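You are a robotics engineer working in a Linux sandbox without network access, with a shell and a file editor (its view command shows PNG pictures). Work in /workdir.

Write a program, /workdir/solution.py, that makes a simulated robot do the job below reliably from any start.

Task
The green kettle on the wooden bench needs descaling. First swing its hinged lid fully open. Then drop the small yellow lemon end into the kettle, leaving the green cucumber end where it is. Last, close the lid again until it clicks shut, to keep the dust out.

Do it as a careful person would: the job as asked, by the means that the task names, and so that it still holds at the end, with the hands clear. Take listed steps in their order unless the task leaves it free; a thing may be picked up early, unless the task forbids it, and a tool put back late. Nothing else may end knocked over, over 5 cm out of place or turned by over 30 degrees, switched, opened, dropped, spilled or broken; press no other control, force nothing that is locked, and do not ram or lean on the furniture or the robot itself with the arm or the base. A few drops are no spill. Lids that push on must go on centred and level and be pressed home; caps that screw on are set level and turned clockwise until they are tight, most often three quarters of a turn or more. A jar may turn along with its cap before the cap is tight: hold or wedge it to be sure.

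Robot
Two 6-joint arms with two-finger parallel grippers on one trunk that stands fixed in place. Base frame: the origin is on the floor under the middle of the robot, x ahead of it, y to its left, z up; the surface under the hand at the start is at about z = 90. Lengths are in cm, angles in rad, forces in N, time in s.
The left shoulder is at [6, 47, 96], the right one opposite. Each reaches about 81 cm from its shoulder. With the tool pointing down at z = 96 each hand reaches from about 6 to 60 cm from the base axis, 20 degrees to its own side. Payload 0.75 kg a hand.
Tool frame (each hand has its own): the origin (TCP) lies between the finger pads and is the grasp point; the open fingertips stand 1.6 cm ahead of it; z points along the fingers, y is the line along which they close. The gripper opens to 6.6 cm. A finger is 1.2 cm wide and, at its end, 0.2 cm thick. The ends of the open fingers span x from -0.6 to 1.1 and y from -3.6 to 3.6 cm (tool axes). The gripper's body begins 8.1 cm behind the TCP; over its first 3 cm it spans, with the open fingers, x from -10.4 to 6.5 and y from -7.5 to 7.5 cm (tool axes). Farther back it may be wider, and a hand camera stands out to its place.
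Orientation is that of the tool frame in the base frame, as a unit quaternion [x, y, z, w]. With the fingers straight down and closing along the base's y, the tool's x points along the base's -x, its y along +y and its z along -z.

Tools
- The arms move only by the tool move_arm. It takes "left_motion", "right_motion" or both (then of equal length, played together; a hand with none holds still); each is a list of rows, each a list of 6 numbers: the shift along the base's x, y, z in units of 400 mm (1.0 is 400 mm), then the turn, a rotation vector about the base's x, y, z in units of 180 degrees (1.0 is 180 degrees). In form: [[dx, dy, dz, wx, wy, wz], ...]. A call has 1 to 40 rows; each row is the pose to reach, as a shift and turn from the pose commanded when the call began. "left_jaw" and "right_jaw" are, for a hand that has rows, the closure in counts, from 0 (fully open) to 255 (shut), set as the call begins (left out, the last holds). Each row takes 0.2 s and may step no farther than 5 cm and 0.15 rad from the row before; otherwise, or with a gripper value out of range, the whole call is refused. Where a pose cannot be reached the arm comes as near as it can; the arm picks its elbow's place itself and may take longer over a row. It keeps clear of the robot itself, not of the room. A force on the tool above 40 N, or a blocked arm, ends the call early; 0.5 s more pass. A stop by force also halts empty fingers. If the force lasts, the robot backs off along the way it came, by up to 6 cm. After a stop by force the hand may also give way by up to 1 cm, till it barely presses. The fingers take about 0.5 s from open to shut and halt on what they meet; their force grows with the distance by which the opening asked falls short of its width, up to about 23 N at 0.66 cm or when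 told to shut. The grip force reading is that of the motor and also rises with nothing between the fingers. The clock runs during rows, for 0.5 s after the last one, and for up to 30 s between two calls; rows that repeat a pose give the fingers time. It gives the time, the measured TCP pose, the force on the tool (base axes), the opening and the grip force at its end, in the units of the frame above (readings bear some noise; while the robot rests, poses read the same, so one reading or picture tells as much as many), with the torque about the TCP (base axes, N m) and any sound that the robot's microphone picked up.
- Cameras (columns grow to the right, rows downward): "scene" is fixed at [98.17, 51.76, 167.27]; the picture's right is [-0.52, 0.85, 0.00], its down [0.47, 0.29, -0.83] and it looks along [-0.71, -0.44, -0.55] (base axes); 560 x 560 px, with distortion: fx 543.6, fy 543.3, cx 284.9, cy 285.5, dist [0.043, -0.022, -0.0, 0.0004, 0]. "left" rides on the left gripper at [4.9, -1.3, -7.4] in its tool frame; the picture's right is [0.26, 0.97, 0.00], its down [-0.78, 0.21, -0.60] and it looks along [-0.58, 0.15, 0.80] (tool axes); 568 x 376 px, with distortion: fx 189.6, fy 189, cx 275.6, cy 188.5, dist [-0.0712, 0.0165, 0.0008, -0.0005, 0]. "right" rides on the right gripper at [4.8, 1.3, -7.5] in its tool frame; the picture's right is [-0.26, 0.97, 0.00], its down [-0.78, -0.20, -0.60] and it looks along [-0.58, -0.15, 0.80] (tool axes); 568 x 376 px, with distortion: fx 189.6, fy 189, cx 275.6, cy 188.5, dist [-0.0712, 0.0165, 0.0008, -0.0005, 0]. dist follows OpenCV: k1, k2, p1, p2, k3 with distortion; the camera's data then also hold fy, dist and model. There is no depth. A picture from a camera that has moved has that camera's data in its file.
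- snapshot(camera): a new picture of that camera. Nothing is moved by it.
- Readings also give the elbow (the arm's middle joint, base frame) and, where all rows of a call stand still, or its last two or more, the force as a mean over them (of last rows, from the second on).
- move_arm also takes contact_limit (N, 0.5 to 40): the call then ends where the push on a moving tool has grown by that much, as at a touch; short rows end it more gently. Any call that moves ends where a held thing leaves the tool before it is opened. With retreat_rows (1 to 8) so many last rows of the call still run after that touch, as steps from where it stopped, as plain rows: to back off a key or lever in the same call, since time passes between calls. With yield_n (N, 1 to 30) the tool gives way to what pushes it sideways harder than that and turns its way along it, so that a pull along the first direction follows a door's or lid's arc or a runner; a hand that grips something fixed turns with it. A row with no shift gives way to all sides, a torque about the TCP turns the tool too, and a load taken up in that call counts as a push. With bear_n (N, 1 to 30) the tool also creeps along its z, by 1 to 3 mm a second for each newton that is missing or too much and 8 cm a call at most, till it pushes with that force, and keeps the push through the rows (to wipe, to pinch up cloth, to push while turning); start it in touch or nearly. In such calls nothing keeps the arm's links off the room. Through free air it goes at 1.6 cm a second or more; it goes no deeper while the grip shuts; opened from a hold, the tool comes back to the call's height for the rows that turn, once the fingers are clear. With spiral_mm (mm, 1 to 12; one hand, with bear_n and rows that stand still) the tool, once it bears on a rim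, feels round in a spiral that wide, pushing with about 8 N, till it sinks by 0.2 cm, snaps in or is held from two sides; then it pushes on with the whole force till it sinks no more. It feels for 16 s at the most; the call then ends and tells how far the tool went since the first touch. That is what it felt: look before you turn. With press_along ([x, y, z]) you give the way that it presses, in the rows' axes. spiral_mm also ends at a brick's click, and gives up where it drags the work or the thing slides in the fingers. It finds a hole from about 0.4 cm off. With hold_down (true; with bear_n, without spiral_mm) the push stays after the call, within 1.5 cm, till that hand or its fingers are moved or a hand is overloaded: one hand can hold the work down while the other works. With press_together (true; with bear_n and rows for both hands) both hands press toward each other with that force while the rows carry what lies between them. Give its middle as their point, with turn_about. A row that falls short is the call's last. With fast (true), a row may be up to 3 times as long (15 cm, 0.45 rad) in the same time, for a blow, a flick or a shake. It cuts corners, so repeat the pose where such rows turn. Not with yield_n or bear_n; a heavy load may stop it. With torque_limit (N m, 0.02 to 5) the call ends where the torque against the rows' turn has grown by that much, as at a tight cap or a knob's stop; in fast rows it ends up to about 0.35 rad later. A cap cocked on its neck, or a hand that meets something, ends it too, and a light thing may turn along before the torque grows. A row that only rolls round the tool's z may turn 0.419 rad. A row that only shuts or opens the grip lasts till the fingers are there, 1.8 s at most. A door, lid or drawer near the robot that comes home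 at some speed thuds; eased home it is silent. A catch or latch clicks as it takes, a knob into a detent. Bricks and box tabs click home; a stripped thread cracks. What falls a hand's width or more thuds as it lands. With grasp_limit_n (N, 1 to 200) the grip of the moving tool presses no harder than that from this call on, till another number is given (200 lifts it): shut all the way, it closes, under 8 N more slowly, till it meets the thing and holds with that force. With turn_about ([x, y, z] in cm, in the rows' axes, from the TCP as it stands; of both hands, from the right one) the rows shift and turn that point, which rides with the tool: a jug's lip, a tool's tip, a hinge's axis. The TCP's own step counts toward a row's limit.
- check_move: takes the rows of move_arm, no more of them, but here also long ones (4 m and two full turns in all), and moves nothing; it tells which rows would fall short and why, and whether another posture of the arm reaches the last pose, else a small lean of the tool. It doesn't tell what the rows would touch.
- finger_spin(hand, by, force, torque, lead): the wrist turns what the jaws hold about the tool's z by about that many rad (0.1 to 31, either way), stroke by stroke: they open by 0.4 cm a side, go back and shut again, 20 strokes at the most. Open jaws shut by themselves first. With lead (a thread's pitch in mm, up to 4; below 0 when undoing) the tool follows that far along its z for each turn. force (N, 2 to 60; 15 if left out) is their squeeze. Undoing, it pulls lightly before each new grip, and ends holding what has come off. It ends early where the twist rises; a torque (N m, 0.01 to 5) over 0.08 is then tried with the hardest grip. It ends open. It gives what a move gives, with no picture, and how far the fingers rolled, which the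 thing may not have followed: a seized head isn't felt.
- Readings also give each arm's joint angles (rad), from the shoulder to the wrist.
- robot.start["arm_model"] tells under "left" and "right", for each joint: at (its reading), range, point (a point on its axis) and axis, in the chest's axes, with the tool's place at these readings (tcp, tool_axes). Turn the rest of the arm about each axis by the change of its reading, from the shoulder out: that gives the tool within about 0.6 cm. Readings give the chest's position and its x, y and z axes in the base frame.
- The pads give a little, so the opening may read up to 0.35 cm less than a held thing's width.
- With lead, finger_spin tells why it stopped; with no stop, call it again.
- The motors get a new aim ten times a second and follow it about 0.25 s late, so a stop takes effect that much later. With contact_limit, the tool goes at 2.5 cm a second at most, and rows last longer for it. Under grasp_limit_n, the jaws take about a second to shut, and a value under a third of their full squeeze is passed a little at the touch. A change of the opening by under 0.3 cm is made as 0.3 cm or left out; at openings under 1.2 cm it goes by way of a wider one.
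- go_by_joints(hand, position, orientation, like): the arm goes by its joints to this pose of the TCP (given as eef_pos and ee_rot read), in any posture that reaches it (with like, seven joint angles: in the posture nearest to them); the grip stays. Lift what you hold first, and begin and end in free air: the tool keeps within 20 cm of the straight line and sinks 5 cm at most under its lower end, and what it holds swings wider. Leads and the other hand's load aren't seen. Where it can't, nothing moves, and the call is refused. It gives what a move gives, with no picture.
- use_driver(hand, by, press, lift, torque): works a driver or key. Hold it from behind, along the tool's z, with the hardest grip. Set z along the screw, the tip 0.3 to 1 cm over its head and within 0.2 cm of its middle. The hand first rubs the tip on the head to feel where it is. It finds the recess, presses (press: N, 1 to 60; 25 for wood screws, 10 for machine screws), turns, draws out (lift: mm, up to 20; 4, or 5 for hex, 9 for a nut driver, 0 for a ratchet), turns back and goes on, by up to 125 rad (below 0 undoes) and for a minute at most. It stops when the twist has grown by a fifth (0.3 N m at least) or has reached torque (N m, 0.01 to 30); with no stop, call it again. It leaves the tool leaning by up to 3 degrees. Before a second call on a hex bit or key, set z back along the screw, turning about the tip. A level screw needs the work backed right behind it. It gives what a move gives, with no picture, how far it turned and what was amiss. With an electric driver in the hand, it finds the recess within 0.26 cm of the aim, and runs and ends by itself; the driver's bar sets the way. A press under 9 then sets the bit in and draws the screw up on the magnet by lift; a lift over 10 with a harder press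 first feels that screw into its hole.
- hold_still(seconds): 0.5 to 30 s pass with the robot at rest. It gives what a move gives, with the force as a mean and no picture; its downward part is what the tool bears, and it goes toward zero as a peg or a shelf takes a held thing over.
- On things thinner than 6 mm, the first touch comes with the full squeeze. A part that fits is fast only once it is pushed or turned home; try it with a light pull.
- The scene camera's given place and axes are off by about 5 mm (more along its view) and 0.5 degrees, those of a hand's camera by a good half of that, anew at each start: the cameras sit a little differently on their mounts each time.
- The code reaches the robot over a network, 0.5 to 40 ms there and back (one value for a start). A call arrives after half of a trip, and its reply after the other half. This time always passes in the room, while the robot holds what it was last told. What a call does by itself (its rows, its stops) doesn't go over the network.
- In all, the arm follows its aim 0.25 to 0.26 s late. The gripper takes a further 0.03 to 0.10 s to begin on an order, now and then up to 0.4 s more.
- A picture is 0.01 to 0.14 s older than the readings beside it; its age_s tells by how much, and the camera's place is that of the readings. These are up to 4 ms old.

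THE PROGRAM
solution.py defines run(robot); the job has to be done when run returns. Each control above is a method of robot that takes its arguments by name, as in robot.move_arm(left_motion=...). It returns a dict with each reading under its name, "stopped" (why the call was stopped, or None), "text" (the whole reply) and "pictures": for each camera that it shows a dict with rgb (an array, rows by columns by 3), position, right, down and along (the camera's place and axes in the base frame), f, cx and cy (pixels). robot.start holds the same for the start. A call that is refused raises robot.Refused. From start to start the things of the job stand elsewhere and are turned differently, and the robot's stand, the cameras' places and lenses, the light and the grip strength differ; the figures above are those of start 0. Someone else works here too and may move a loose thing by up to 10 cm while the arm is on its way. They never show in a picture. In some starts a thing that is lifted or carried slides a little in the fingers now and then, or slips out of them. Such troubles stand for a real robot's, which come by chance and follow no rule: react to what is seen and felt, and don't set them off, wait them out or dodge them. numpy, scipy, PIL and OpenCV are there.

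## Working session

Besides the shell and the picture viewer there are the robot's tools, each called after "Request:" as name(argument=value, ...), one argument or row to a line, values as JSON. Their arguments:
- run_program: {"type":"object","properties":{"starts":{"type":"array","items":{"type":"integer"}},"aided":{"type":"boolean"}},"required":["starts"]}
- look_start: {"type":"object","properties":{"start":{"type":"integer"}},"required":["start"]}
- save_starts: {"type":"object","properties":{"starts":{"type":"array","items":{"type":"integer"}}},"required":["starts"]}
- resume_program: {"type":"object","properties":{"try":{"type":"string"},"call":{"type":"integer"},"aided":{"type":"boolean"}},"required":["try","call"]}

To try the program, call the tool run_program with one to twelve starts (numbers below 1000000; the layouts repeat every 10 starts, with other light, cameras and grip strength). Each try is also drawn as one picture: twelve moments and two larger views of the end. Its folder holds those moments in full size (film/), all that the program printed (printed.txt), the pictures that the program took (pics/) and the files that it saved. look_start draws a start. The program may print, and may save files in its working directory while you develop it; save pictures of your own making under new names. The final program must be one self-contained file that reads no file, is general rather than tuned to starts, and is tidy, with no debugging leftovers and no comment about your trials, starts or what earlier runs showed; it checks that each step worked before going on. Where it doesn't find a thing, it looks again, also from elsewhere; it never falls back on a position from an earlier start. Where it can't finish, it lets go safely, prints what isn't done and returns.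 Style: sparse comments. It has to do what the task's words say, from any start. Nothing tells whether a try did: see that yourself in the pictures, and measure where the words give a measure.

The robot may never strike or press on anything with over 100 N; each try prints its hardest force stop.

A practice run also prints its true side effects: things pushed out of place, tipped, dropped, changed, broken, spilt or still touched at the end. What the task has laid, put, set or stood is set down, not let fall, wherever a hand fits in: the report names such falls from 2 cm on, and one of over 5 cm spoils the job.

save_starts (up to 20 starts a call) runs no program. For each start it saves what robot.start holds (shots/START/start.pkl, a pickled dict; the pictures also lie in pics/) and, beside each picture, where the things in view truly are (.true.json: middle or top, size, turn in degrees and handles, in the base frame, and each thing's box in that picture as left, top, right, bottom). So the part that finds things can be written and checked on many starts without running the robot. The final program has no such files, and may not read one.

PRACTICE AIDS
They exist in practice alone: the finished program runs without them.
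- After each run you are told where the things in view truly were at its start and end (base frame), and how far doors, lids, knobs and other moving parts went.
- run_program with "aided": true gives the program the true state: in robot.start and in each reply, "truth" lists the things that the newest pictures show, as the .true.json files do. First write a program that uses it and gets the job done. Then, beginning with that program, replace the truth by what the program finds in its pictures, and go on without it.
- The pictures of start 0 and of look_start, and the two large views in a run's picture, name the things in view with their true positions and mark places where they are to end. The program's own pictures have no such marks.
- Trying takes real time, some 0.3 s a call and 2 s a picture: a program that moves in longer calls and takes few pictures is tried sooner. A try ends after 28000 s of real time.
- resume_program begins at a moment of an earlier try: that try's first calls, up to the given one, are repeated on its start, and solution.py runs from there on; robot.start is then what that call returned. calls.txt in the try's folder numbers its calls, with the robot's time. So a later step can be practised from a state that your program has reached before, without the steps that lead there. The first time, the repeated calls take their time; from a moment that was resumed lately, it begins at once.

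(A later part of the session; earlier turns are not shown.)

Request:
run_program(
  starts=[1040,2151,3262,4373,5484,6595,7606,8717,9828,10939],
)

```text
start 1040: the program ran to its end; ended at 158 s after 95 calls; force stops 1, the hardest at 40 N; side effects: none; picture: runs/027_start1040/film.png
truly, at the start (base frame, cm): kettle lid middle [46.6, -1.0, 109.9], turned to -0.0 degrees (shut 0.0, open 82.0); lemon end middle [46.9, 11.2, 90.9], turned -73.0 degrees; kettle middle [49.4, -1.0, 99.8], turned 0.0 degrees; coffee bean tin middle [39.0, 61.0, 95.0], turned -90.0 degrees; cucumber end middle [40.0, 35.2, 90.9], turned 90.0 degrees; kitchen scale tare button middle [56.4, 53.5, 91.9], slid to -0.0 (shut 0.0, open 0.2); pasta drying rack middle [37.0, -79.0, 105.0], turned 0.0 degrees; washed lettuce leaf middle [59.0, -44.8, 92.7], turned 1.0 degrees; washed lettuce leaf middle [59.0, -52.6, 92.7], turned 7.0 degrees; beech board middle [59.0, -45.0, 90.7], turned -90.0 degrees; washed lettuce leaf middle [59.0, -37.0, 92.7], turned -5.0 degrees; pasta dough piece middle [54.5, -25.5, 90.8], turned -95.0 degrees; orange half middle [63.0, 38.0, 93.0], turned 90.0 degrees; orange half middle [63.0, 30.0, 93.0], turned 90.0 degrees; kitchen scale middle [65.0, 59.0, 90.9], turned -90.0 degrees
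truly, at the end (base frame, cm): kettle lid middle [46.7, -0.9, 109.9], turned to -0.0 degrees (shut 0.0, open 82.0); lemon end middle [44.8, -0.7, 92.3], turned -74.0 degrees; kettle middle [49.5, -0.9, 99.8], turned 1.0 degrees; kettle switch middle [52.0, -10.5, 92.2], turned to 0.0 degrees (shut 0.0, open 14.0); pasta dough piece middle [54.5, -25.5, 90.8], turned -95.0 degrees; pasta dough piece middle [54.5, -15.0, 90.8], turned -86.0 degrees; cucumber end middle [40.0, 35.2, 90.9], turned 90.0 degrees; juice glass middle [59.0, 19.5, 94.8], turned -90.0 degrees; washed lettuce leaf middle [59.0, -37.0, 92.7], turned -5.0 degrees; ground beef ball middle [67.2, -17.0, 92.8], turned -97.0 degrees; ground beef ball middle [69.6, -21.6, 92.9], turned -103.0 degrees; lid middle [73.0, 19.5, 110.3], turned -90.0 degrees; washed lettuce leaf middle [59.0, -44.8, 92.7], turned 1.0 degrees; small plate middle [70.0, -18.0, 90.9], turned -90.0 degrees; orange half middle [63.0, 30.0, 93.0], turned 90.0 degrees; ground beef ball middle [72.6, -17.3, 92.5], turned -78.0 degrees
truly, parts that move: kettle lid turns from 0 (shut) to 82 (open) degrees: -0 at the start, -0 to 82 on the way, -0 at the end; kitchen scale tare button slides from 0 (shut) to 2 (open) mm: -0 at the start, -0 to -0 on the way, -0 at the end; kettle switch turns from 0 (shut) to 14 (open) degrees: -0 at the start, -0 to -0 on the way, 0 at the end; patty press handle turns from 0 (shut) to 104 (open) degrees: -0 at the start, -0 to -0 on the way, -0 at the end

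start 2151: the program ran to its end; ended at 174 s after 106 calls; force stops 2, the hardest at 40 N; side effects: none; picture: runs/027_start2151/film.png
truly, at the start (base frame, cm): kettle lid middle [46.6, -1.0, 109.9], turned to -0.0 degrees (shut 0.0, open 82.0); lemon end middle [41.4, 31.5, 90.9], turned 61.0 degrees; kettle middle [49.4, -1.0, 99.8], turned 0.0 degrees; coffee bean tin middle [39.0, 61.0, 95.0], turned -90.0 degrees; cucumber end middle [46.5, 32.0, 90.9], turned 90.0 degrees; kitchen scale tare button middle [56.4, 53.5, 91.9], slid to -0.0 (shut 0.0, open 0.2); pasta drying rack middle [37.0, -79.0, 105.0], turned 0.0 degrees; washed lettuce leaf middle [59.0, -44.8, 92.7], turned 1.0 degrees; washed lettuce leaf middle [59.0, -52.6, 92.7], turned 7.0 degrees; beech board middle [59.0, -45.0, 90.7], turned -90.0 degrees; washed lettuce leaf middle [59.0, -37.0, 92.7], turned -5.0 degrees; pasta dough piece middle [54.5, -25.5, 90.8], turned -95.0 degrees; orange half middle [63.0, 38.0, 93.0], turned 90.0 degrees; orange half middle [63.0, 30.0, 93.0], turned 90.0 degrees; kitchen scale middle [65.0, 59.0, 90.9], turned -90.0 degrees
truly, at the end (base frame, cm): kettle lid middle [46.6, -0.9, 109.9], turned to -0.0 degrees (shut 0.0, open 82.0); lemon end middle [45.8, -1.0, 92.3], turned 36.0 degrees; kettle middle [49.4, -1.0, 99.8], turned 0.0 degrees; kettle switch middle [51.9, -10.6, 92.2], turned to 0.0 degrees (shut 0.0, open 14.0); pasta dough piece middle [54.5, -25.5, 90.8], turned -95.0 degrees; pasta dough piece middle [54.5, -15.0, 90.8], turned -86.0 degrees; cucumber end middle [46.5, 32.0, 90.9], turned 90.0 degrees; juice glass middle [59.0, 19.5, 94.8], turned -90.0 degrees; washed lettuce leaf middle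 [59.0, -37.0, 92.7], turned -5.0 degrees; ground beef ball middle [69.6, -21.6, 92.9], turned -103.0 degrees; lid middle [73.0, 19.5, 110.3], turned -90.0 degrees; washed lettuce leaf middle [59.0, -44.8, 92.7], turned 1.0 degrees; orange half middle [63.0, 30.0, 93.0], turned 90.0 degrees; small plate middle [70.0, -18.0, 90.9], turned -90.0 degrees; beech board middle [59.0, -45.0, 90.7], turned -90.0 degrees; soda bottle middle [73.0, 19.5, 100.4], turned -90.0 degrees
truly, parts that move: kettle lid turns from 0 (shut) to 82 (open) degrees: -0 at the start, -0 to 82 on the way, -0 at the end; kitchen scale tare button slides from 0 (shut) to 2 (open) mm: -0 at the start, -0 to -0 on the way, -0 at the end; kettle switch turns from 0 (shut) to 14 (open) degrees: -0 at the start, -0 to -0 on the way, 0 at the end; patty press handle turns from 0 (shut) to 104 (open) degrees: -0 at the start, -0 to -0 on the way, -0 at the end

start 3262: the program ran to its end; ended at 168 s after 98 calls; force stops 0; side effects: none; picture: runs/027_start3262/film.png
truly, at the start (base frame, cm): kettle lid middle [46.6, 4.0, 109.9], turned to -0.0 degrees (shut 0.0, open 82.0); lemon end middle [34.4, 18.2, 90.9], turned -87.0 degrees; kettle middle [49.4, 4.0, 99.8], turned 0.0 degrees; coffee bean tin middle [39.0, 66.0, 95.0], turned -90.0 degrees; cucumber end middle [40.0, 30.0, 90.9], turned 90.0 degrees; pasta drying rack middle [37.0, -74.0, 105.0], turned 0.0 degrees; washed lettuce leaf middle [59.0, -47.6, 92.7], turned 7.0 degrees; kitchen scale tare button middle [56.4, 58.5, 91.9], slid to -0.0 (shut 0.0, open 0.2); washed lettuce leaf middle [59.0, -39.8, 92.7], turned 1.0 degrees; beech board middle [59.0, -40.0, 90.7], turned -90.0 degrees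; washed lettuce leaf middle [59.0, -32.0, 92.7], turned -5.0 degrees; orange half middle [63.0, 43.0, 93.0], turned 90.0 degrees; orange half middle [63.0, 35.0, 93.0], turned 90.0 degrees; juice glass middle [59.0, 24.5, 94.8], turned -90.0 degrees; pasta dough piece middle [54.5, -20.5, 90.8], turned -95.0 degrees
truly, at the end (base frame, cm): kettle lid middle [46.5, 4.2, 109.9], turned to -0.0 degrees (shut 0.0, open 82.0); kettle middle [49.3, 4.2, 99.8], turned 2.0 degrees; cucumber end middle [40.0, 30.0, 90.9], turned 90.0 degrees; kettle switch middle [52.0, -5.4, 92.2], turned to 0.0 degrees (shut 0.0, open 14.0); juice glass middle [59.0, 24.5, 94.8], turned -90.0 degrees; pasta dough piece middle [54.5, -10.0, 90.8], turned -86.0 degrees; pasta dough piece middle [54.5, -20.5, 90.8], turned -95.0 degrees; lid middle [73.0, 24.5, 110.3], turned -90.0 degrees; ground beef ball middle [67.2, -12.0, 92.8], turned -97.0 degrees; orange half middle [63.0, 35.0, 93.0], turned 90.0 degrees; washed lettuce leaf middle [59.0, -32.0, 92.7], turned -5.0 degrees; soda bottle middle [73.0, 24.5, 100.4], turned -90.0 degrees; ground beef ball middle [69.6, -16.6, 92.9], turned -103.0 degrees; orange half middle [63.0, 43.0, 93.0], turned 90.0 degrees; small plate middle [70.0, -13.0, 90.9], turned -90.0 degrees; ground beef ball middle [72.6, -12.3, 92.5], turned -78.0 degrees
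truly, parts that move: kettle lid turns from 0 (shut) to 82 (open) degrees: -0 at the start, -0 to 82 on the way, -0 at the end; kitchen scale tare button slides from 0 (shut) to 2 (open) mm: -0 at the start, -0 to -0 on the way, -0 at the end; citrus press ram slides from 0 (shut) to 94 (open) mm: 0 at the start, 0 to 0 on the way, 0 at the end; coffee mill wheel turns from 0 (shut) to 360 (open) degrees: -0 at the start, -0 to -0 on the way, -0 at the end; patty press handle turns from 0 (shut) to 104 (open) degrees: -0 at the start, -0 to -0 on the way, -0 at the end; kettle switch turns from 0 (shut) to 14 (open) degrees: -0 at the start, -0 to -0 on the way, 0 at the end

start 4373: the program ran to its end; ended at 160 s after 96 calls; force stops 0; side effects: none; picture: runs/027_start4373/film.png
truly, at the start (base frame, cm): kettle lid middle [46.6, -1.0, 109.9], turned to -0.0 degrees (shut 0.0, open 82.0); lemon end middle [30.6, 9.9, 90.9], turned 4.0 degrees; kettle middle [49.4, -1.0, 99.8], turned 0.0 degrees; coffee bean tin middle [39.0, 61.0, 95.0], turned -90.0 degrees; cucumber end middle [40.0, 25.5, 90.9], turned 90.0 degrees; kitchen scale tare button middle [56.4, 53.5, 91.9], slid to -0.0 (shut 0.0, open 0.2); pasta drying rack middle [37.0, -79.0, 105.0], turned 0.0 degrees; washed lettuce leaf middle [59.0, -44.8, 92.7], turned 1.0 degrees; washed lettuce leaf middle [59.0, -52.6, 92.7], turned 7.0 degrees; beech board middle [59.0, -45.0, 90.7], turned -90.0 degrees; washed lettuce leaf middle [59.0, -37.0, 92.7], turned -5.0 degrees; pasta dough piece middle [54.5, -25.5, 90.8], turned -95.0 degrees; orange half middle [63.0, 38.0, 93.0], turned 90.0 degrees; orange half middle [63.0, 30.0, 93.0], turned 90.0 degrees; kitchen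 scale middle [65.0, 59.0, 90.9], turned -90.0 degrees
truly, at the end (base frame, cm): kettle lid middle [46.5, -1.1, 109.9], turned to -0.0 degrees (shut 0.0, open 82.0); lemon end middle [46.5, -1.5, 92.3], turned 18.0 degrees; kettle middle [49.3, -1.2, 99.8], turned -2.0 degrees; cucumber end middle [40.0, 25.5, 90.9], turned 90.0 degrees; kettle switch middle [51.4, -11.0, 92.2], turned to 0.0 degrees (shut 0.0, open 14.0); pasta dough piece middle [54.5, -15.0, 90.8], turned -86.0 degrees; pasta dough piece middle [54.5, -25.5, 90.8], turned -95.0 degrees; juice glass middle [59.0, 19.5, 94.8], turned -90.0 degrees; washed lettuce leaf middle [59.0, -37.0, 92.7], turned -5.0 degrees; ground beef ball middle [67.2, -17.0, 92.8], turned -97.0 degrees; ground beef ball middle [69.6, -21.6, 92.9], turned -103.0 degrees; lid middle [73.0, 19.5, 110.3], turned -90.0 degrees; small plate middle [70.0, -18.0, 90.9], turned -90.0 degrees; washed lettuce leaf middle [59.0, -44.8, 92.7], turned 1.0 degrees; orange half middle [63.0, 30.0, 93.0], turned 90.0 degrees; ground beef ball middle [72.6, -17.3, 92.5], turned -78.0 degrees
truly, parts that move: kettle lid turns from 0 (shut) to 82 (open) degrees: -0 at the start, -0 to 82 on the way, -0 at the end; kitchen scale tare button slides from 0 (shut) to 2 (open) mm: -0 at the start, -0 to -0 on the way, -0 at the end; kettle switch turns from 0 (shut) to 14 (open) degrees: -0 at the start, -0 to -0 on the way, 0 at the end; patty press handle turns from 0 (shut) to 104 (open) degrees: -0 at the start, -0 to -0 on the way, -0 at the end

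start 5484: the program ran to its end; ended at 171 s after 100 calls; force stops 0; side effects: none; picture: runs/027_start5484/film.png
truly, at the start (base frame, cm): kettle lid middle [46.6, -11.0, 109.9], turned to -0.0 degrees (shut 0.0, open 82.0); lemon end middle [33.9, 17.8, 90.9], turned 15.0 degrees; kettle middle [49.4, -11.0, 99.8], turned 0.0 degrees; coffee bean tin middle [39.0, 51.0, 95.0], turned -90.0 degrees; cucumber end middle [40.0, 30.8, 90.9], turned 90.0 degrees; kitchen scale tare button middle [56.4, 43.5, 91.9], slid to -0.0 (shut 0.0, open 0.2); pasta dough piece middle [54.5, -35.5, 90.8], turned -95.0 degrees; washed lettuce leaf middle [59.0, -47.0, 92.7], turned -5.0 degrees; washed lettuce leaf middle [59.0, -54.8, 92.7], turned 1.0 degrees; beech board middle [59.0, -55.0, 90.7], turned -90.0 degrees; washed lettuce leaf middle [59.0, -62.6, 92.7], turned 7.0 degrees; pasta dough piece middle [54.5, -25.0, 90.8], turned -86.0 degrees; kettle switch middle [51.8, -20.7, 92.2], turned to -0.0 degrees (shut 0.0, open 14.0); kitchen scale middle [65.0, 49.0, 90.9], turned -90.0 degrees; orange half middle [63.0, 28.0, 93.0], turned 90.0 degrees
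truly, at the end (base frame, cm): kettle lid middle [46.6, -11.0, 109.9], turned to -0.0 degrees (shut 0.0, open 82.0); kettle middle [49.4, -11.1, 99.8], turned -1.0 degrees; juice glass middle [59.0, 9.5, 94.8], turned -90.0 degrees; kettle switch middle [51.7, -20.8, 92.2], turned to 0.0 degrees (shut 0.0, open 14.0); lid middle [73.0, 9.5, 110.3], turned -90.0 degrees; pasta dough piece middle [54.5, -35.5, 90.8], turned -95.0 degrees; pasta dough piece middle [54.5, -25.0, 90.8], turned -86.0 degrees; orange half middle [63.0, 20.0, 93.0], turned 90.0 degrees; washed lettuce leaf middle [59.0, -47.0, 92.7], turned -5.0 degrees; soda bottle middle [73.0, 9.5, 100.4], turned -90.0 degrees; ground beef ball middle [67.2, -27.0, 92.8], turned -97.0 degrees; cucumber end middle [40.0, 30.8, 90.9], turned 90.0 degrees; patty press handle middle [76.9, -5.0, 103.7], turned to -0.0 degrees (shut 0.0, open 104.0); ground beef ball middle [69.6, -31.6, 92.9], turned -103.0 degrees; patty press middle [67.0, -5.0, 91.8], turned -90.0 degrees; orange half middle [63.0, 28.0, 93.0], turned 90.0 degrees
truly, parts that move: kettle lid turns from 0 (shut) to 82 (open) degrees: -0 at the start, -0 to 82 on the way, -0 at the end; kitchen scale tare button slides from 0 (shut) to 2 (open) mm: -0 at the start, -0 to -0 on the way, -0 at the end; kettle switch turns from 0 (shut) to 14 (open) degrees: -0 at the start, -0 to -0 on the way, 0 at the end; patty press handle turns from 0 (shut) to 104 (open) degrees: -0 at the start, -0 to -0 on the way, -0 at the end

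start 6595: the program ran to its end; ended at 169 s after 102 calls; force stops 2, the hardest at 40 N; side effects: none; picture: runs/027_start6595/film.png
truly, at the start (base frame, cm): kettle lid middle [46.6, 4.0, 109.9], turned to -0.0 degrees (shut 0.0, open 82.0); lemon end middle [35.9, 28.2, 90.9], turned 5.0 degrees; kettle middle [49.4, 4.0, 99.8], turned 0.0 degrees; cucumber end middle [40.0, 50.8, 90.9], turned 90.0 degrees; coffee bean tin middle [39.0, 66.0, 95.0], turned -90.0 degrees; pasta drying rack middle [37.0, -74.0, 105.0], turned 0.0 degrees; washed lettuce leaf middle [59.0, -47.6, 92.7], turned 7.0 degrees; kitchen scale tare button middle [56.4, 58.5, 91.9], slid to -0.0 (shut 0.0, open 0.2); washed lettuce leaf middle [59.0, -39.8, 92.7], turned 1.0 degrees; beech board middle [59.0, -40.0, 90.7], turned -90.0 degrees; washed lettuce leaf middle [59.0, -32.0, 92.7], turned -5.0 degrees; orange half middle [63.0, 43.0, 93.0], turned 90.0 degrees; orange half middle [63.0, 35.0, 93.0], turned 90.0 degrees; juice glass middle [59.0, 24.5, 94.8], turned -90.0 degrees; pasta dough piece middle [54.5, -20.5, 90.8], turned -95.0 degrees
truly, at the end (base frame, cm): kettle lid middle [46.6, 4.0, 109.9], turned to -0.0 degrees (shut 0.0, open 82.0); kettle middle [49.4, 4.0, 99.8], turned 0.0 degrees; kettle switch middle [51.9, -5.7, 92.2], turned to 0.0 degrees (shut 0.0, open 14.0); juice glass middle [59.0, 24.5, 94.8], turned -90.0 degrees; pasta dough piece middle [54.5, -10.0, 90.8], turned -86.0 degrees; pasta dough piece middle [54.5, -20.5, 90.8], turned -95.0 degrees; lid middle [73.0, 24.5, 110.3], turned -90.0 degrees; orange half middle [63.0, 35.0, 93.0], turned 90.0 degrees; ground beef ball middle [67.2, -12.0,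 92.8], turned -97.0 degrees; washed lettuce leaf middle [59.0, -32.0, 92.7], turned -5.0 degrees; soda bottle middle [73.0, 24.5, 100.4], turned -90.0 degrees; ground beef ball middle [69.6, -16.6, 92.9], turned -103.0 degrees; cucumber end middle [40.0, 50.8, 90.9], turned 90.0 degrees; orange half middle [63.0, 43.0, 93.0], turned 90.0 degrees; small plate middle [70.0, -13.0, 90.9], turned -90.0 degrees; patty press handle middle [76.9, 10.0, 103.7], turned to -0.0 degrees (shut 0.0, open 104.0)
truly, parts that move: kettle lid turns from 0 (shut) to 82 (open) degrees: -0 at the start, -0 to 82 on the way, -0 at the end; kitchen scale tare button slides from 0 (shut) to 2 (open) mm: -0 at the start, -0 to -0 on the way, -0 at the end; citrus press ram slides from 0 (shut) to 94 (open) mm: 0 at the start, 0 to 0 on the way, 0 at the end; coffee mill wheel turns from 0 (shut) to 360 (open) degrees: -0 at the start, -0 to -0 on the way, -0 at the end; kettle switch turns from 0 (shut) to 14 (open) degrees: -0 at the start, -0 to -0 on the way, 0 at the end; patty press handle turns from 0 (shut) to 104 (open) degrees: -0 at the start, -0 to -0 on the way, -0 at the end; soda maker head turns from 0 (shut) to 100 (open) degrees: 99.9 at the start, 99.9 to 99.9 on the way, 99.9 at the end

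start 7606: the program ran to its end; ended at 158 s after 95 calls; force stops 2, the hardest at 40 N; side effects: none; picture: runs/027_start7606/film.png
truly, at the start (base frame, cm): kettle lid middle [46.6, -1.0, 109.9], turned to -0.0 degrees (shut 0.0, open 82.0); lemon end middle [29.3, 16.5, 90.9], turned 112.0 degrees; kettle middle [49.4, -1.0, 99.8], turned 0.0 degrees; coffee bean tin middle [39.0, 61.0, 95.0], turned -90.0 degrees; cucumber end middle [34.3, 32.0, 90.9], turned 90.0 degrees; kitchen scale tare button middle [56.4, 53.5, 91.9], slid to -0.0 (shut 0.0, open 0.2); pasta drying rack middle [37.0, -79.0, 105.0], turned 0.0 degrees; washed lettuce leaf middle [59.0, -44.8, 92.7], turned 1.0 degrees; washed lettuce leaf middle [59.0, -52.6, 92.7], turned 7.0 degrees; beech board middle [59.0, -45.0, 90.7], turned -90.0 degrees; washed lettuce leaf middle [59.0, -37.0, 92.7], turned -5.0 degrees; pasta dough piece middle [54.5, -25.5, 90.8], turned -95.0 degrees; orange half middle [63.0, 38.0, 93.0], turned 90.0 degrees; orange half middle [63.0, 30.0, 93.0], turned 90.0 degrees; kitchen scale middle [65.0, 59.0, 90.9], turned -90.0 degrees
truly, at the end (base frame, cm): kettle lid middle [46.6, -1.0, 109.9], turned to -0.0 degrees (shut 0.0, open 82.0); lemon end middle [47.3, -3.1, 92.3], turned 105.0 degrees; kettle middle [49.4, -1.1, 99.8], turned 0.0 degrees; kettle switch middle [51.8, -10.7, 92.2], turned to 0.0 degrees (shut 0.0, open 14.0); pasta dough piece middle [54.5, -15.0, 90.8], turned -86.0 degrees; pasta dough piece middle [54.5, -25.5, 90.8], turned -95.0 degrees; cucumber end middle [34.3, 32.0, 90.9], turned 90.0 degrees; juice glass middle [59.0, 19.5, 94.8], turned -90.0 degrees; washed lettuce leaf middle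 [59.0, -37.0, 92.7], turned -5.0 degrees; ground beef ball middle [67.2, -17.0, 92.8], turned -97.0 degrees; ground beef ball middle [69.6, -21.6, 92.9], turned -103.0 degrees; lid middle [73.0, 19.5, 110.3], turned -90.0 degrees; small plate middle [70.0, -18.0, 90.9], turned -90.0 degrees; washed lettuce leaf middle [59.0, -44.8, 92.7], turned 1.0 degrees; ground beef ball middle [72.6, -17.3, 92.5], turned -78.0 degrees; orange half middle [63.0, 30.0, 93.0], turned 90.0 degrees
truly, parts that move: kettle lid turns from 0 (shut) to 82 (open) degrees: -0 at the start, -0 to 82 on the way, -0 at the end; kitchen scale tare button slides from 0 (shut) to 2 (open) mm: -0 at the start, -0 to -0 on the way, -0 at the end; kettle switch turns from 0 (shut) to 14 (open) degrees: -0 at the start, -0 to -0 on the way, 0 at the end; patty press handle turns from 0 (shut) to 104 (open) degrees: -0 at the start, -0 to -0 on the way, -0 at the end

start 8717: the program ran to its end; ended at 161 s after 97 calls; force stops 2, the hardest at 40 N; side effects: none; picture: runs/027_start8717/film.png
truly, at the start (base frame, cm): kettle lid middle [46.6, -1.0, 109.9], turned to -0.0 degrees (shut 0.0, open 82.0); lemon end middle [40.2, 16.5, 90.9], turned -96.0 degrees; kettle middle [49.4, -1.0, 99.8], turned 0.0 degrees; coffee bean tin middle [39.0, 61.0, 95.0], turned -90.0 degrees; cucumber end middle [40.0, 25.4, 90.9], turned 90.0 degrees; kitchen scale tare button middle [56.4, 53.5, 91.9], slid to -0.0 (shut 0.0, open 0.2); pasta drying rack middle [37.0, -79.0, 105.0], turned 0.0 degrees; washed lettuce leaf middle [59.0, -44.8, 92.7], turned 1.0 degrees; washed lettuce leaf middle [59.0, -52.6, 92.7], turned 7.0 degrees; beech board middle [59.0, -45.0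, 90.7], turned -90.0 degrees; washed lettuce leaf middle [59.0, -37.0, 92.7], turned -5.0 degrees; orange half middle [63.0, 38.0, 93.0], turned 90.0 degrees; pasta dough piece middle [54.5, -25.5, 90.8], turned -95.0 degrees; orange half middle [63.0, 30.0, 93.0], turned 90.0 degrees; kitchen scale middle [65.0, 59.0, 90.9], turned -90.0 degrees
truly, at the end (base frame, cm): kettle lid middle [46.6, -0.9, 109.9], turned to -0.0 degrees (shut 0.0, open 82.0); lemon end middle [46.3, -2.0, 92.3], turned -105.0 degrees; kettle middle [49.4, -1.0, 99.8], turned 0.0 degrees; cucumber end middle [40.0, 25.4, 90.9], turned 90.0 degrees; kettle switch middle [51.9, -10.6, 92.2], turned to 0.0 degrees (shut 0.0, open 14.0); pasta dough piece middle [54.5, -15.0, 90.8], turned -86.0 degrees; pasta dough piece middle [54.5, -25.5, 90.8], turned -95.0 degrees; juice glass middle [59.0, 19.5, 94.8], turned -90.0 degrees; washed lettuce leaf middle [59.0, -37.0, 92.7], turned -5.0 degrees; ground beef ball middle [67.2, -17.0, 92.8], turned -97.0 degrees; ground beef ball middle [69.6, -21.6, 92.9], turned -103.0 degrees; lid middle [73.0, 19.5, 110.3], turned -90.0 degrees; small plate middle [70.0, -18.0, 90.9], turned -90.0 degrees; washed lettuce leaf middle [59.0, -44.8, 92.7], turned 1.0 degrees; orange half middle [63.0, 30.0, 93.0], turned 90.0 degrees; ground beef ball middle [72.6, -17.3, 92.5], turned -78.0 degrees
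truly, parts that move: kettle lid turns from 0 (shut) to 82 (open) degrees: -0 at the start, -0 to 82 on the way, -0 at the end; kitchen scale tare button slides from 0 (shut) to 2 (open) mm: -0 at the start, -0 to -0 on the way, -0 at the end; kettle switch turns from 0 (shut) to 14 (open) degrees: -0 at the start, -0 to -0 on the way, 0 at the end; patty press handle turns from 0 (shut) to 104 (open) degrees: -0 at the start, -0 to -0 on the way, -0 at the end; soda maker head turns from 0 (shut) to 100 (open) degrees: 99.9 at the start, 99.9 to 99.9 on the way, 99.9 at the end

start 9828: the program ran to its end; ended at 370 s after 282 calls; force stops 1, the hardest at 40 N; side effects: none; picture: runs/027_start9828/film.png
truly, at the start (base frame, cm): kettle lid middle [46.6, 4.0, 109.9], turned to -0.0 degrees (shut 0.0, open 82.0); lemon end middle [38.6, 15.3, 90.9], turned -13.0 degrees; kettle middle [49.4, 4.0, 99.8], turned 0.0 degrees; cucumber end middle [31.1, 37.0, 90.9], turned 90.0 degrees; coffee bean tin middle [39.0, 66.0, 95.0], turned -90.0 degrees; pasta drying rack middle [37.0, -74.0, 105.0], turned 0.0 degrees; washed lettuce leaf middle [59.0, -47.6, 92.7], turned 7.0 degrees; kitchen scale tare button middle [56.4, 58.5, 91.9], slid to -0.0 (shut 0.0, open 0.2); washed lettuce leaf middle [59.0, -39.8, 92.7], turned 1.0 degrees; beech board middle [59.0, -40.0, 90.7], turned -90.0 degrees; washed lettuce leaf middle [59.0, -32.0, 92.7], turned -5.0 degrees; orange half middle [63.0, 43.0, 93.0], turned 90.0 degrees; orange half middle [63.0, 35.0, 93.0], turned 90.0 degrees; juice glass middle [59.0, 24.5, 94.8], turned -90.0 degrees; pasta dough piece middle [54.5, -20.5, 90.8], turned -95.0 degrees
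truly, at the end (base frame, cm): kettle lid middle [51.8, 3.7, 115.6], turned to 82.0 degrees (shut 0.0, open 82.0); lemon end middle [36.4, 8.7, 91.2], turned -22.0 degrees; kettle middle [49.6, 3.6, 99.8], turned -1.0 degrees; cucumber end middle [31.1, 37.0, 90.9], turned 90.0 degrees; kettle switch middle [51.8, -6.1, 92.2], turned to 0.0 degrees (shut 0.0, open 14.0); juice glass middle [59.0, 24.5, 94.8], turned -90.0 degrees; pasta dough piece middle [54.5, -10.0, 90.8], turned -86.0 degrees; pasta dough piece middle [54.5, -20.5, 90.8], turned -95.0 degrees; ground beef ball middle [67.2, -12.0, 92.8], turned -97.0 degrees; washed lettuce leaf middle [59.0, -32.0, 92.7], turned -5.0 degrees; ground beef ball middle [69.6, -16.6, 92.9], turned -103.0 degrees; patty press middle [67.0, 10.0, 91.8], turned -90.0 degrees; orange half middle [63.0, 35.0, 93.0], turned 90.0 degrees; small plate middle [70.0, -13.0, 90.9], turned -90.0 degrees; lid middle [73.0, 24.5, 110.3], turned -90.0 degrees; ground beef ball middle [72.6, -12.3, 92.5], turned -78.0 degrees
truly, parts that move: kettle lid turns from 0 (shut) to 82 (open) degrees: -0 at the start, -0 to 82 on the way, 82 at the end; kitchen scale tare button slides from 0 (shut) to 2 (open) mm: -0 at the start, -0 to -0 on the way, -0 at the end; citrus press ram slides from 0 (shut) to 94 (open) mm: 0 at the start, 0 to 0 on the way, 0 at the end; coffee mill wheel turns from 0 (shut) to 360 (open) degrees: -0 at the start, -0 to -0 on the way, -0 at the end; patty press handle turns from 0 (shut) to 104 (open) degrees: -0 at the start, -0 to -0 on the way, -0 at the end; kettle switch turns from 0 (shut) to 14 (open) degrees: -0 at the start, -0 to -0 on the way, 0 at the end
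Not done: put the lemon end in, close the lid (the lemon end did not get into the kettle)

start 10939: the program ran to its end; ended at 165 s after 98 calls; force stops 2, the hardest at 40 N; side effects: none; picture: runs/027_start10939/film.png
truly, at the start (base frame, cm): kettle lid middle [46.6, -1.0, 109.9], turned to -0.0 degrees (shut 0.0, open 82.0); lemon end middle [32.9, 23.5, 90.9], turned -166.0 degrees; kettle middle [49.4, -1.0, 99.8], turned 0.0 degrees; coffee bean tin middle [39.0, 61.0, 95.0], turned -90.0 degrees; cucumber end middle [40.0, 28.4, 90.9], turned 90.0 degrees; kitchen scale tare button middle [56.4, 53.5, 91.9], slid to -0.0 (shut 0.0, open 0.2); pasta drying rack middle [37.0, -79.0, 105.0], turned 0.0 degrees; washed lettuce leaf middle [59.0, -44.8, 92.7], turned 1.0 degrees; washed lettuce leaf middle [59.0, -52.6, 92.7], turned 7.0 degrees; beech board middle [59.0, -45.0, 90.7], turned -90.0 degrees; washed lettuce leaf middle [59.0, -37.0, 92.7], turned -5.0 degrees; pasta dough piece middle [54.5, -25.5, 90.8], turned -95.0 degrees; orange half middle [63.0, 38.0, 93.0], turned 90.0 degrees; orange half middle [63.0, 30.0, 93.0], turned 90.0 degrees; kitchen scale middle [65.0, 59.0, 90.9], turned -90.0 degrees
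truly, at the end (base frame, cm): kettle lid middle [46.7, -0.9, 109.9], turned to -0.0 degrees (shut 0.0, open 82.0); lemon end middle [45.3, -2.1, 92.3], turned 177.0 degrees; kettle middle [49.5, -1.0, 99.8], turned 0.0 degrees; cucumber end middle [40.0, 28.4, 90.9], turned 90.0 degrees; kettle switch middle [51.9, -10.6, 92.2], turned to 0.0 degrees (shut 0.0, open 14.0); pasta dough piece middle [54.5, -25.5, 90.8], turned -95.0 degrees; pasta dough piece middle [54.5, -15.0, 90.8], turned -86.0 degrees; juice glass middle [59.0, 19.5, 94.8], turned -90.0 degrees; washed lettuce leaf middle [59.0, -37.0, 92.7], turned -5.0 degrees; ground beef ball middle [67.2, -17.0, 92.8], turned -97.0 degrees; ground beef ball middle [69.6, -21.6, 92.9], turned -103.0 degrees; washed lettuce leaf middle [59.0, -44.8, 92.7], turned 1.0 degrees; lid middle [73.0, 19.5, 110.3], turned -90.0 degrees; small plate middle [70.0, -18.0, 90.9], turned -90.0 degrees; orange half middle [63.0, 30.0, 93.0], turned 90.0 degrees; beech board middle [59.0, -45.0, 90.7], turned -90.0 degrees
truly, parts that move: kettle lid turns from 0 (shut) to 82 (open) degrees: -0 at the start, -0 to 82 on the way, -0 at the end; kitchen scale tare button slides from 0 (shut) to 2 (open) mm: -0 at the start, -0 to -0 on the way, -0 at the end; kettle switch turns from 0 (shut) to 14 (open) degrees: -0 at the start, -0 to -0 on the way, 0 at the end; patty press handle turns from 0 (shut) to 104 (open) degrees: -0 at the start, -0 to -0 on the way, -0 at the end
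```

```bash
cd /workdir; ls runs | tail -15; wc -l src/*.py; python3 dev/sum.py runs/027* | head -120
```

```text
023_start36
024_start11
024_start36
025_start23
026_start23
027_start1040
027_start10939
027_start2151
027_start3262
027_start4373
027_start5484
027_start6595
027_start7606
027_start8717
027_start9828
   60 src/a_geo.py
   81 src/b_cam.py
  241 src/c_kettle.py
   90 src/d_lemon.py
  202 src/e_arm.py
   35 src/f_head.py
  497 src/f_job.py
   43 src/f_test.py
   32 src/x_griptest.py
   57 src/y_fault.py
   47 src/z_debug.py
 1385 total
027_start1040 n=95 minmatch 0.48 minlead 9.00 | mount [0.24 0.16 -0.32]; mount [0.24 -0.08 0.]; search scene 0.0 0.75; knob [0.16 -0.13 -0.04] 1.86; pull 16 2.6 1.85; ease to 2; #33STOP(40N); grasp [-0.19 0.04 0.12] 2.69; in hand 0.75; inside 1.09; ajar angle 2.5; #90click; press 12; final angle 0.0 
027_start10939 n=98 minmatch 0.50 minlead 9.00 | mount [-0.16 0.08 0.32]; mount [0.48 0. -0.48]; search scene 0.0 0.66; knob [0.23 0.05 -0.06] 1.82; pull 16 3.0 1.82; ease to 2; #32STOP(40N); #34STOP(40N); grasp [0.02 -0.23 0.1] 2.67; in hand 0.93; #67thud; inside 0.92; ajar angle 3.0; #93click; press 12; final angle 0.0 
027_start2151 n=106 minmatch 0.51 minlead 9.00 | mount [-0.48 0. 0.48]; mount [-0.16 0.08 0.64]; search scene 0.0 0.67; knob [0.03 0.02 -0.09] 1.87; pull 16 3.3 1.87; ease to 2; #32STOP(40N); #34STOP(40N); grasp [-0.08 -0.13 0.08] 2.58; in hand 0.91; #75thud; inside 0.71; ajar angle 2.5; #101click; press 12; final angle 0.0 
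027_start3262 n=98 minmatch 0.52 minlead 9.00 | mount [0.16 -0.16 -0.08]; mount [0.56 0. 0.08]; search scene 0.0 0.65; knob [0.06 -0.08 -0.1] 1.83; pull 14 3.6 1.83; ease to 4; grasp [0.01 -0.09 0.05] 2.62; in hand 0.92; #64thud; inside 0.98; ajar angle 3.0; #93click; press 12; final angle 0.0 
027_start4373 n=96 minmatch 0.51 minlead 9.00 | mount [0.08 0.16 0.]; mount [0.08 -0.16 -0.16]; search scene 0.0 0.65; knob [0.22 0.4 -0.23] 1.8; pull 18 4.1 1.79; ease to 2; grasp [-0.39 -0.01 0.14] 2.62; in hand 0.91; inside 0.48; ajar angle 3.5; #91click; press 16; final angle 0.0 
027_start5484 n=100 minmatch 0.50 minlead 9.00 | mount [-0.16 0.24 0.16]; mount [-0.24 0.08 0.]; search scene 0.0 0.73; knob [0.17 0.26 -0.13] 1.79; pull 18 3.6 1.79; ease to 9; grasp [0.11 -0.39 0.14] 2.59; in hand 0.95; #63thud; inside 0.02; ajar angle 2.5; #95click; press 12; final angle 0.0 
027_start6595 n=102 minmatch 0.48 minlead 9.00 | mount [0.08 0. -0.24]; mount [0.32 0. -0.08]; search scene 0.0 0.67; knob [0.26 0.21 -0.13] 1.83; pull 16 3.6 1.83; ease to 3; #32STOP(40N); #34STOP(40N); grasp [-0. 0.48 0.01] 2.75; in hand 0.92; #67thud; inside 0.36; ajar angle 3.0; #97click; press 16; final angle -0.5 
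027_start7606 n=95 minmatch 0.49 minlead 9.00 | mount [-0.08 0.08 0.08]; mount [0.4 -0.16 0.08]; search scene 0.0 0.73; knob [0.05 -0.06 -0.14] 1.8; pull 14 3.1 1.8; ease to 2; #31STOP(40N); #33STOP(40N); grasp [0.03 0.1 0.08] 2.68; in hand 0.95; #64thud; inside 0.18; ajar angle 3.0; #90click; press 12; final angle 0.0 
027_start8717 n=97 minmatch 0.53 minlead 9.00 | mount [-0.16 -0.08 0.16]; mount [-0.24 0.32 0.32]; search scene 0.0 0.73; knob [-0.17 -0.16 0.05] 1.82; pull 12 2.5 1.82; ease to 2; #30STOP(40N); #32STOP(40N); grasp [-0.25 0.17 0.05] 2.48; in hand 0.88; inside 0.58; ajar angle 3.0; #92click; press 12; final angle 0.0 
027_start9828 n=282 minmatch 0.48 minlead 9.00 | mount [0. 0.24 -0.08]; mount [0.16 -0.08 0.16]; search scene 0.0 0.72; knob [0.67 0.02 -0.01] 1.91; pull 16 3.6 1.91; ease to 2; #33STOP(40N); grasp [-0.47 0.13 -0.05] 2.41; in hand 0.77; #63STOP(left); #78nolemon; #89nolemon; #100nolemon; #111nolemon; #122nolemon; #133nolemon; #144nolemon; #155nolemon; #166nolemon; FAILED the lemon end did not get into the kettle; search scene 82.0 0.69; #180nolemon; #191nolemon; #202nolemon; #213nolemon; #224nolemon; #235nolemon; #246nolemon; #257nolemon; #268nolemon; #279nolemon; FAILED the lemon end did not get into the kettle PRINTED: Not done: put the lemon end in, close the lid (the lemon end did not get into the kettle)
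```

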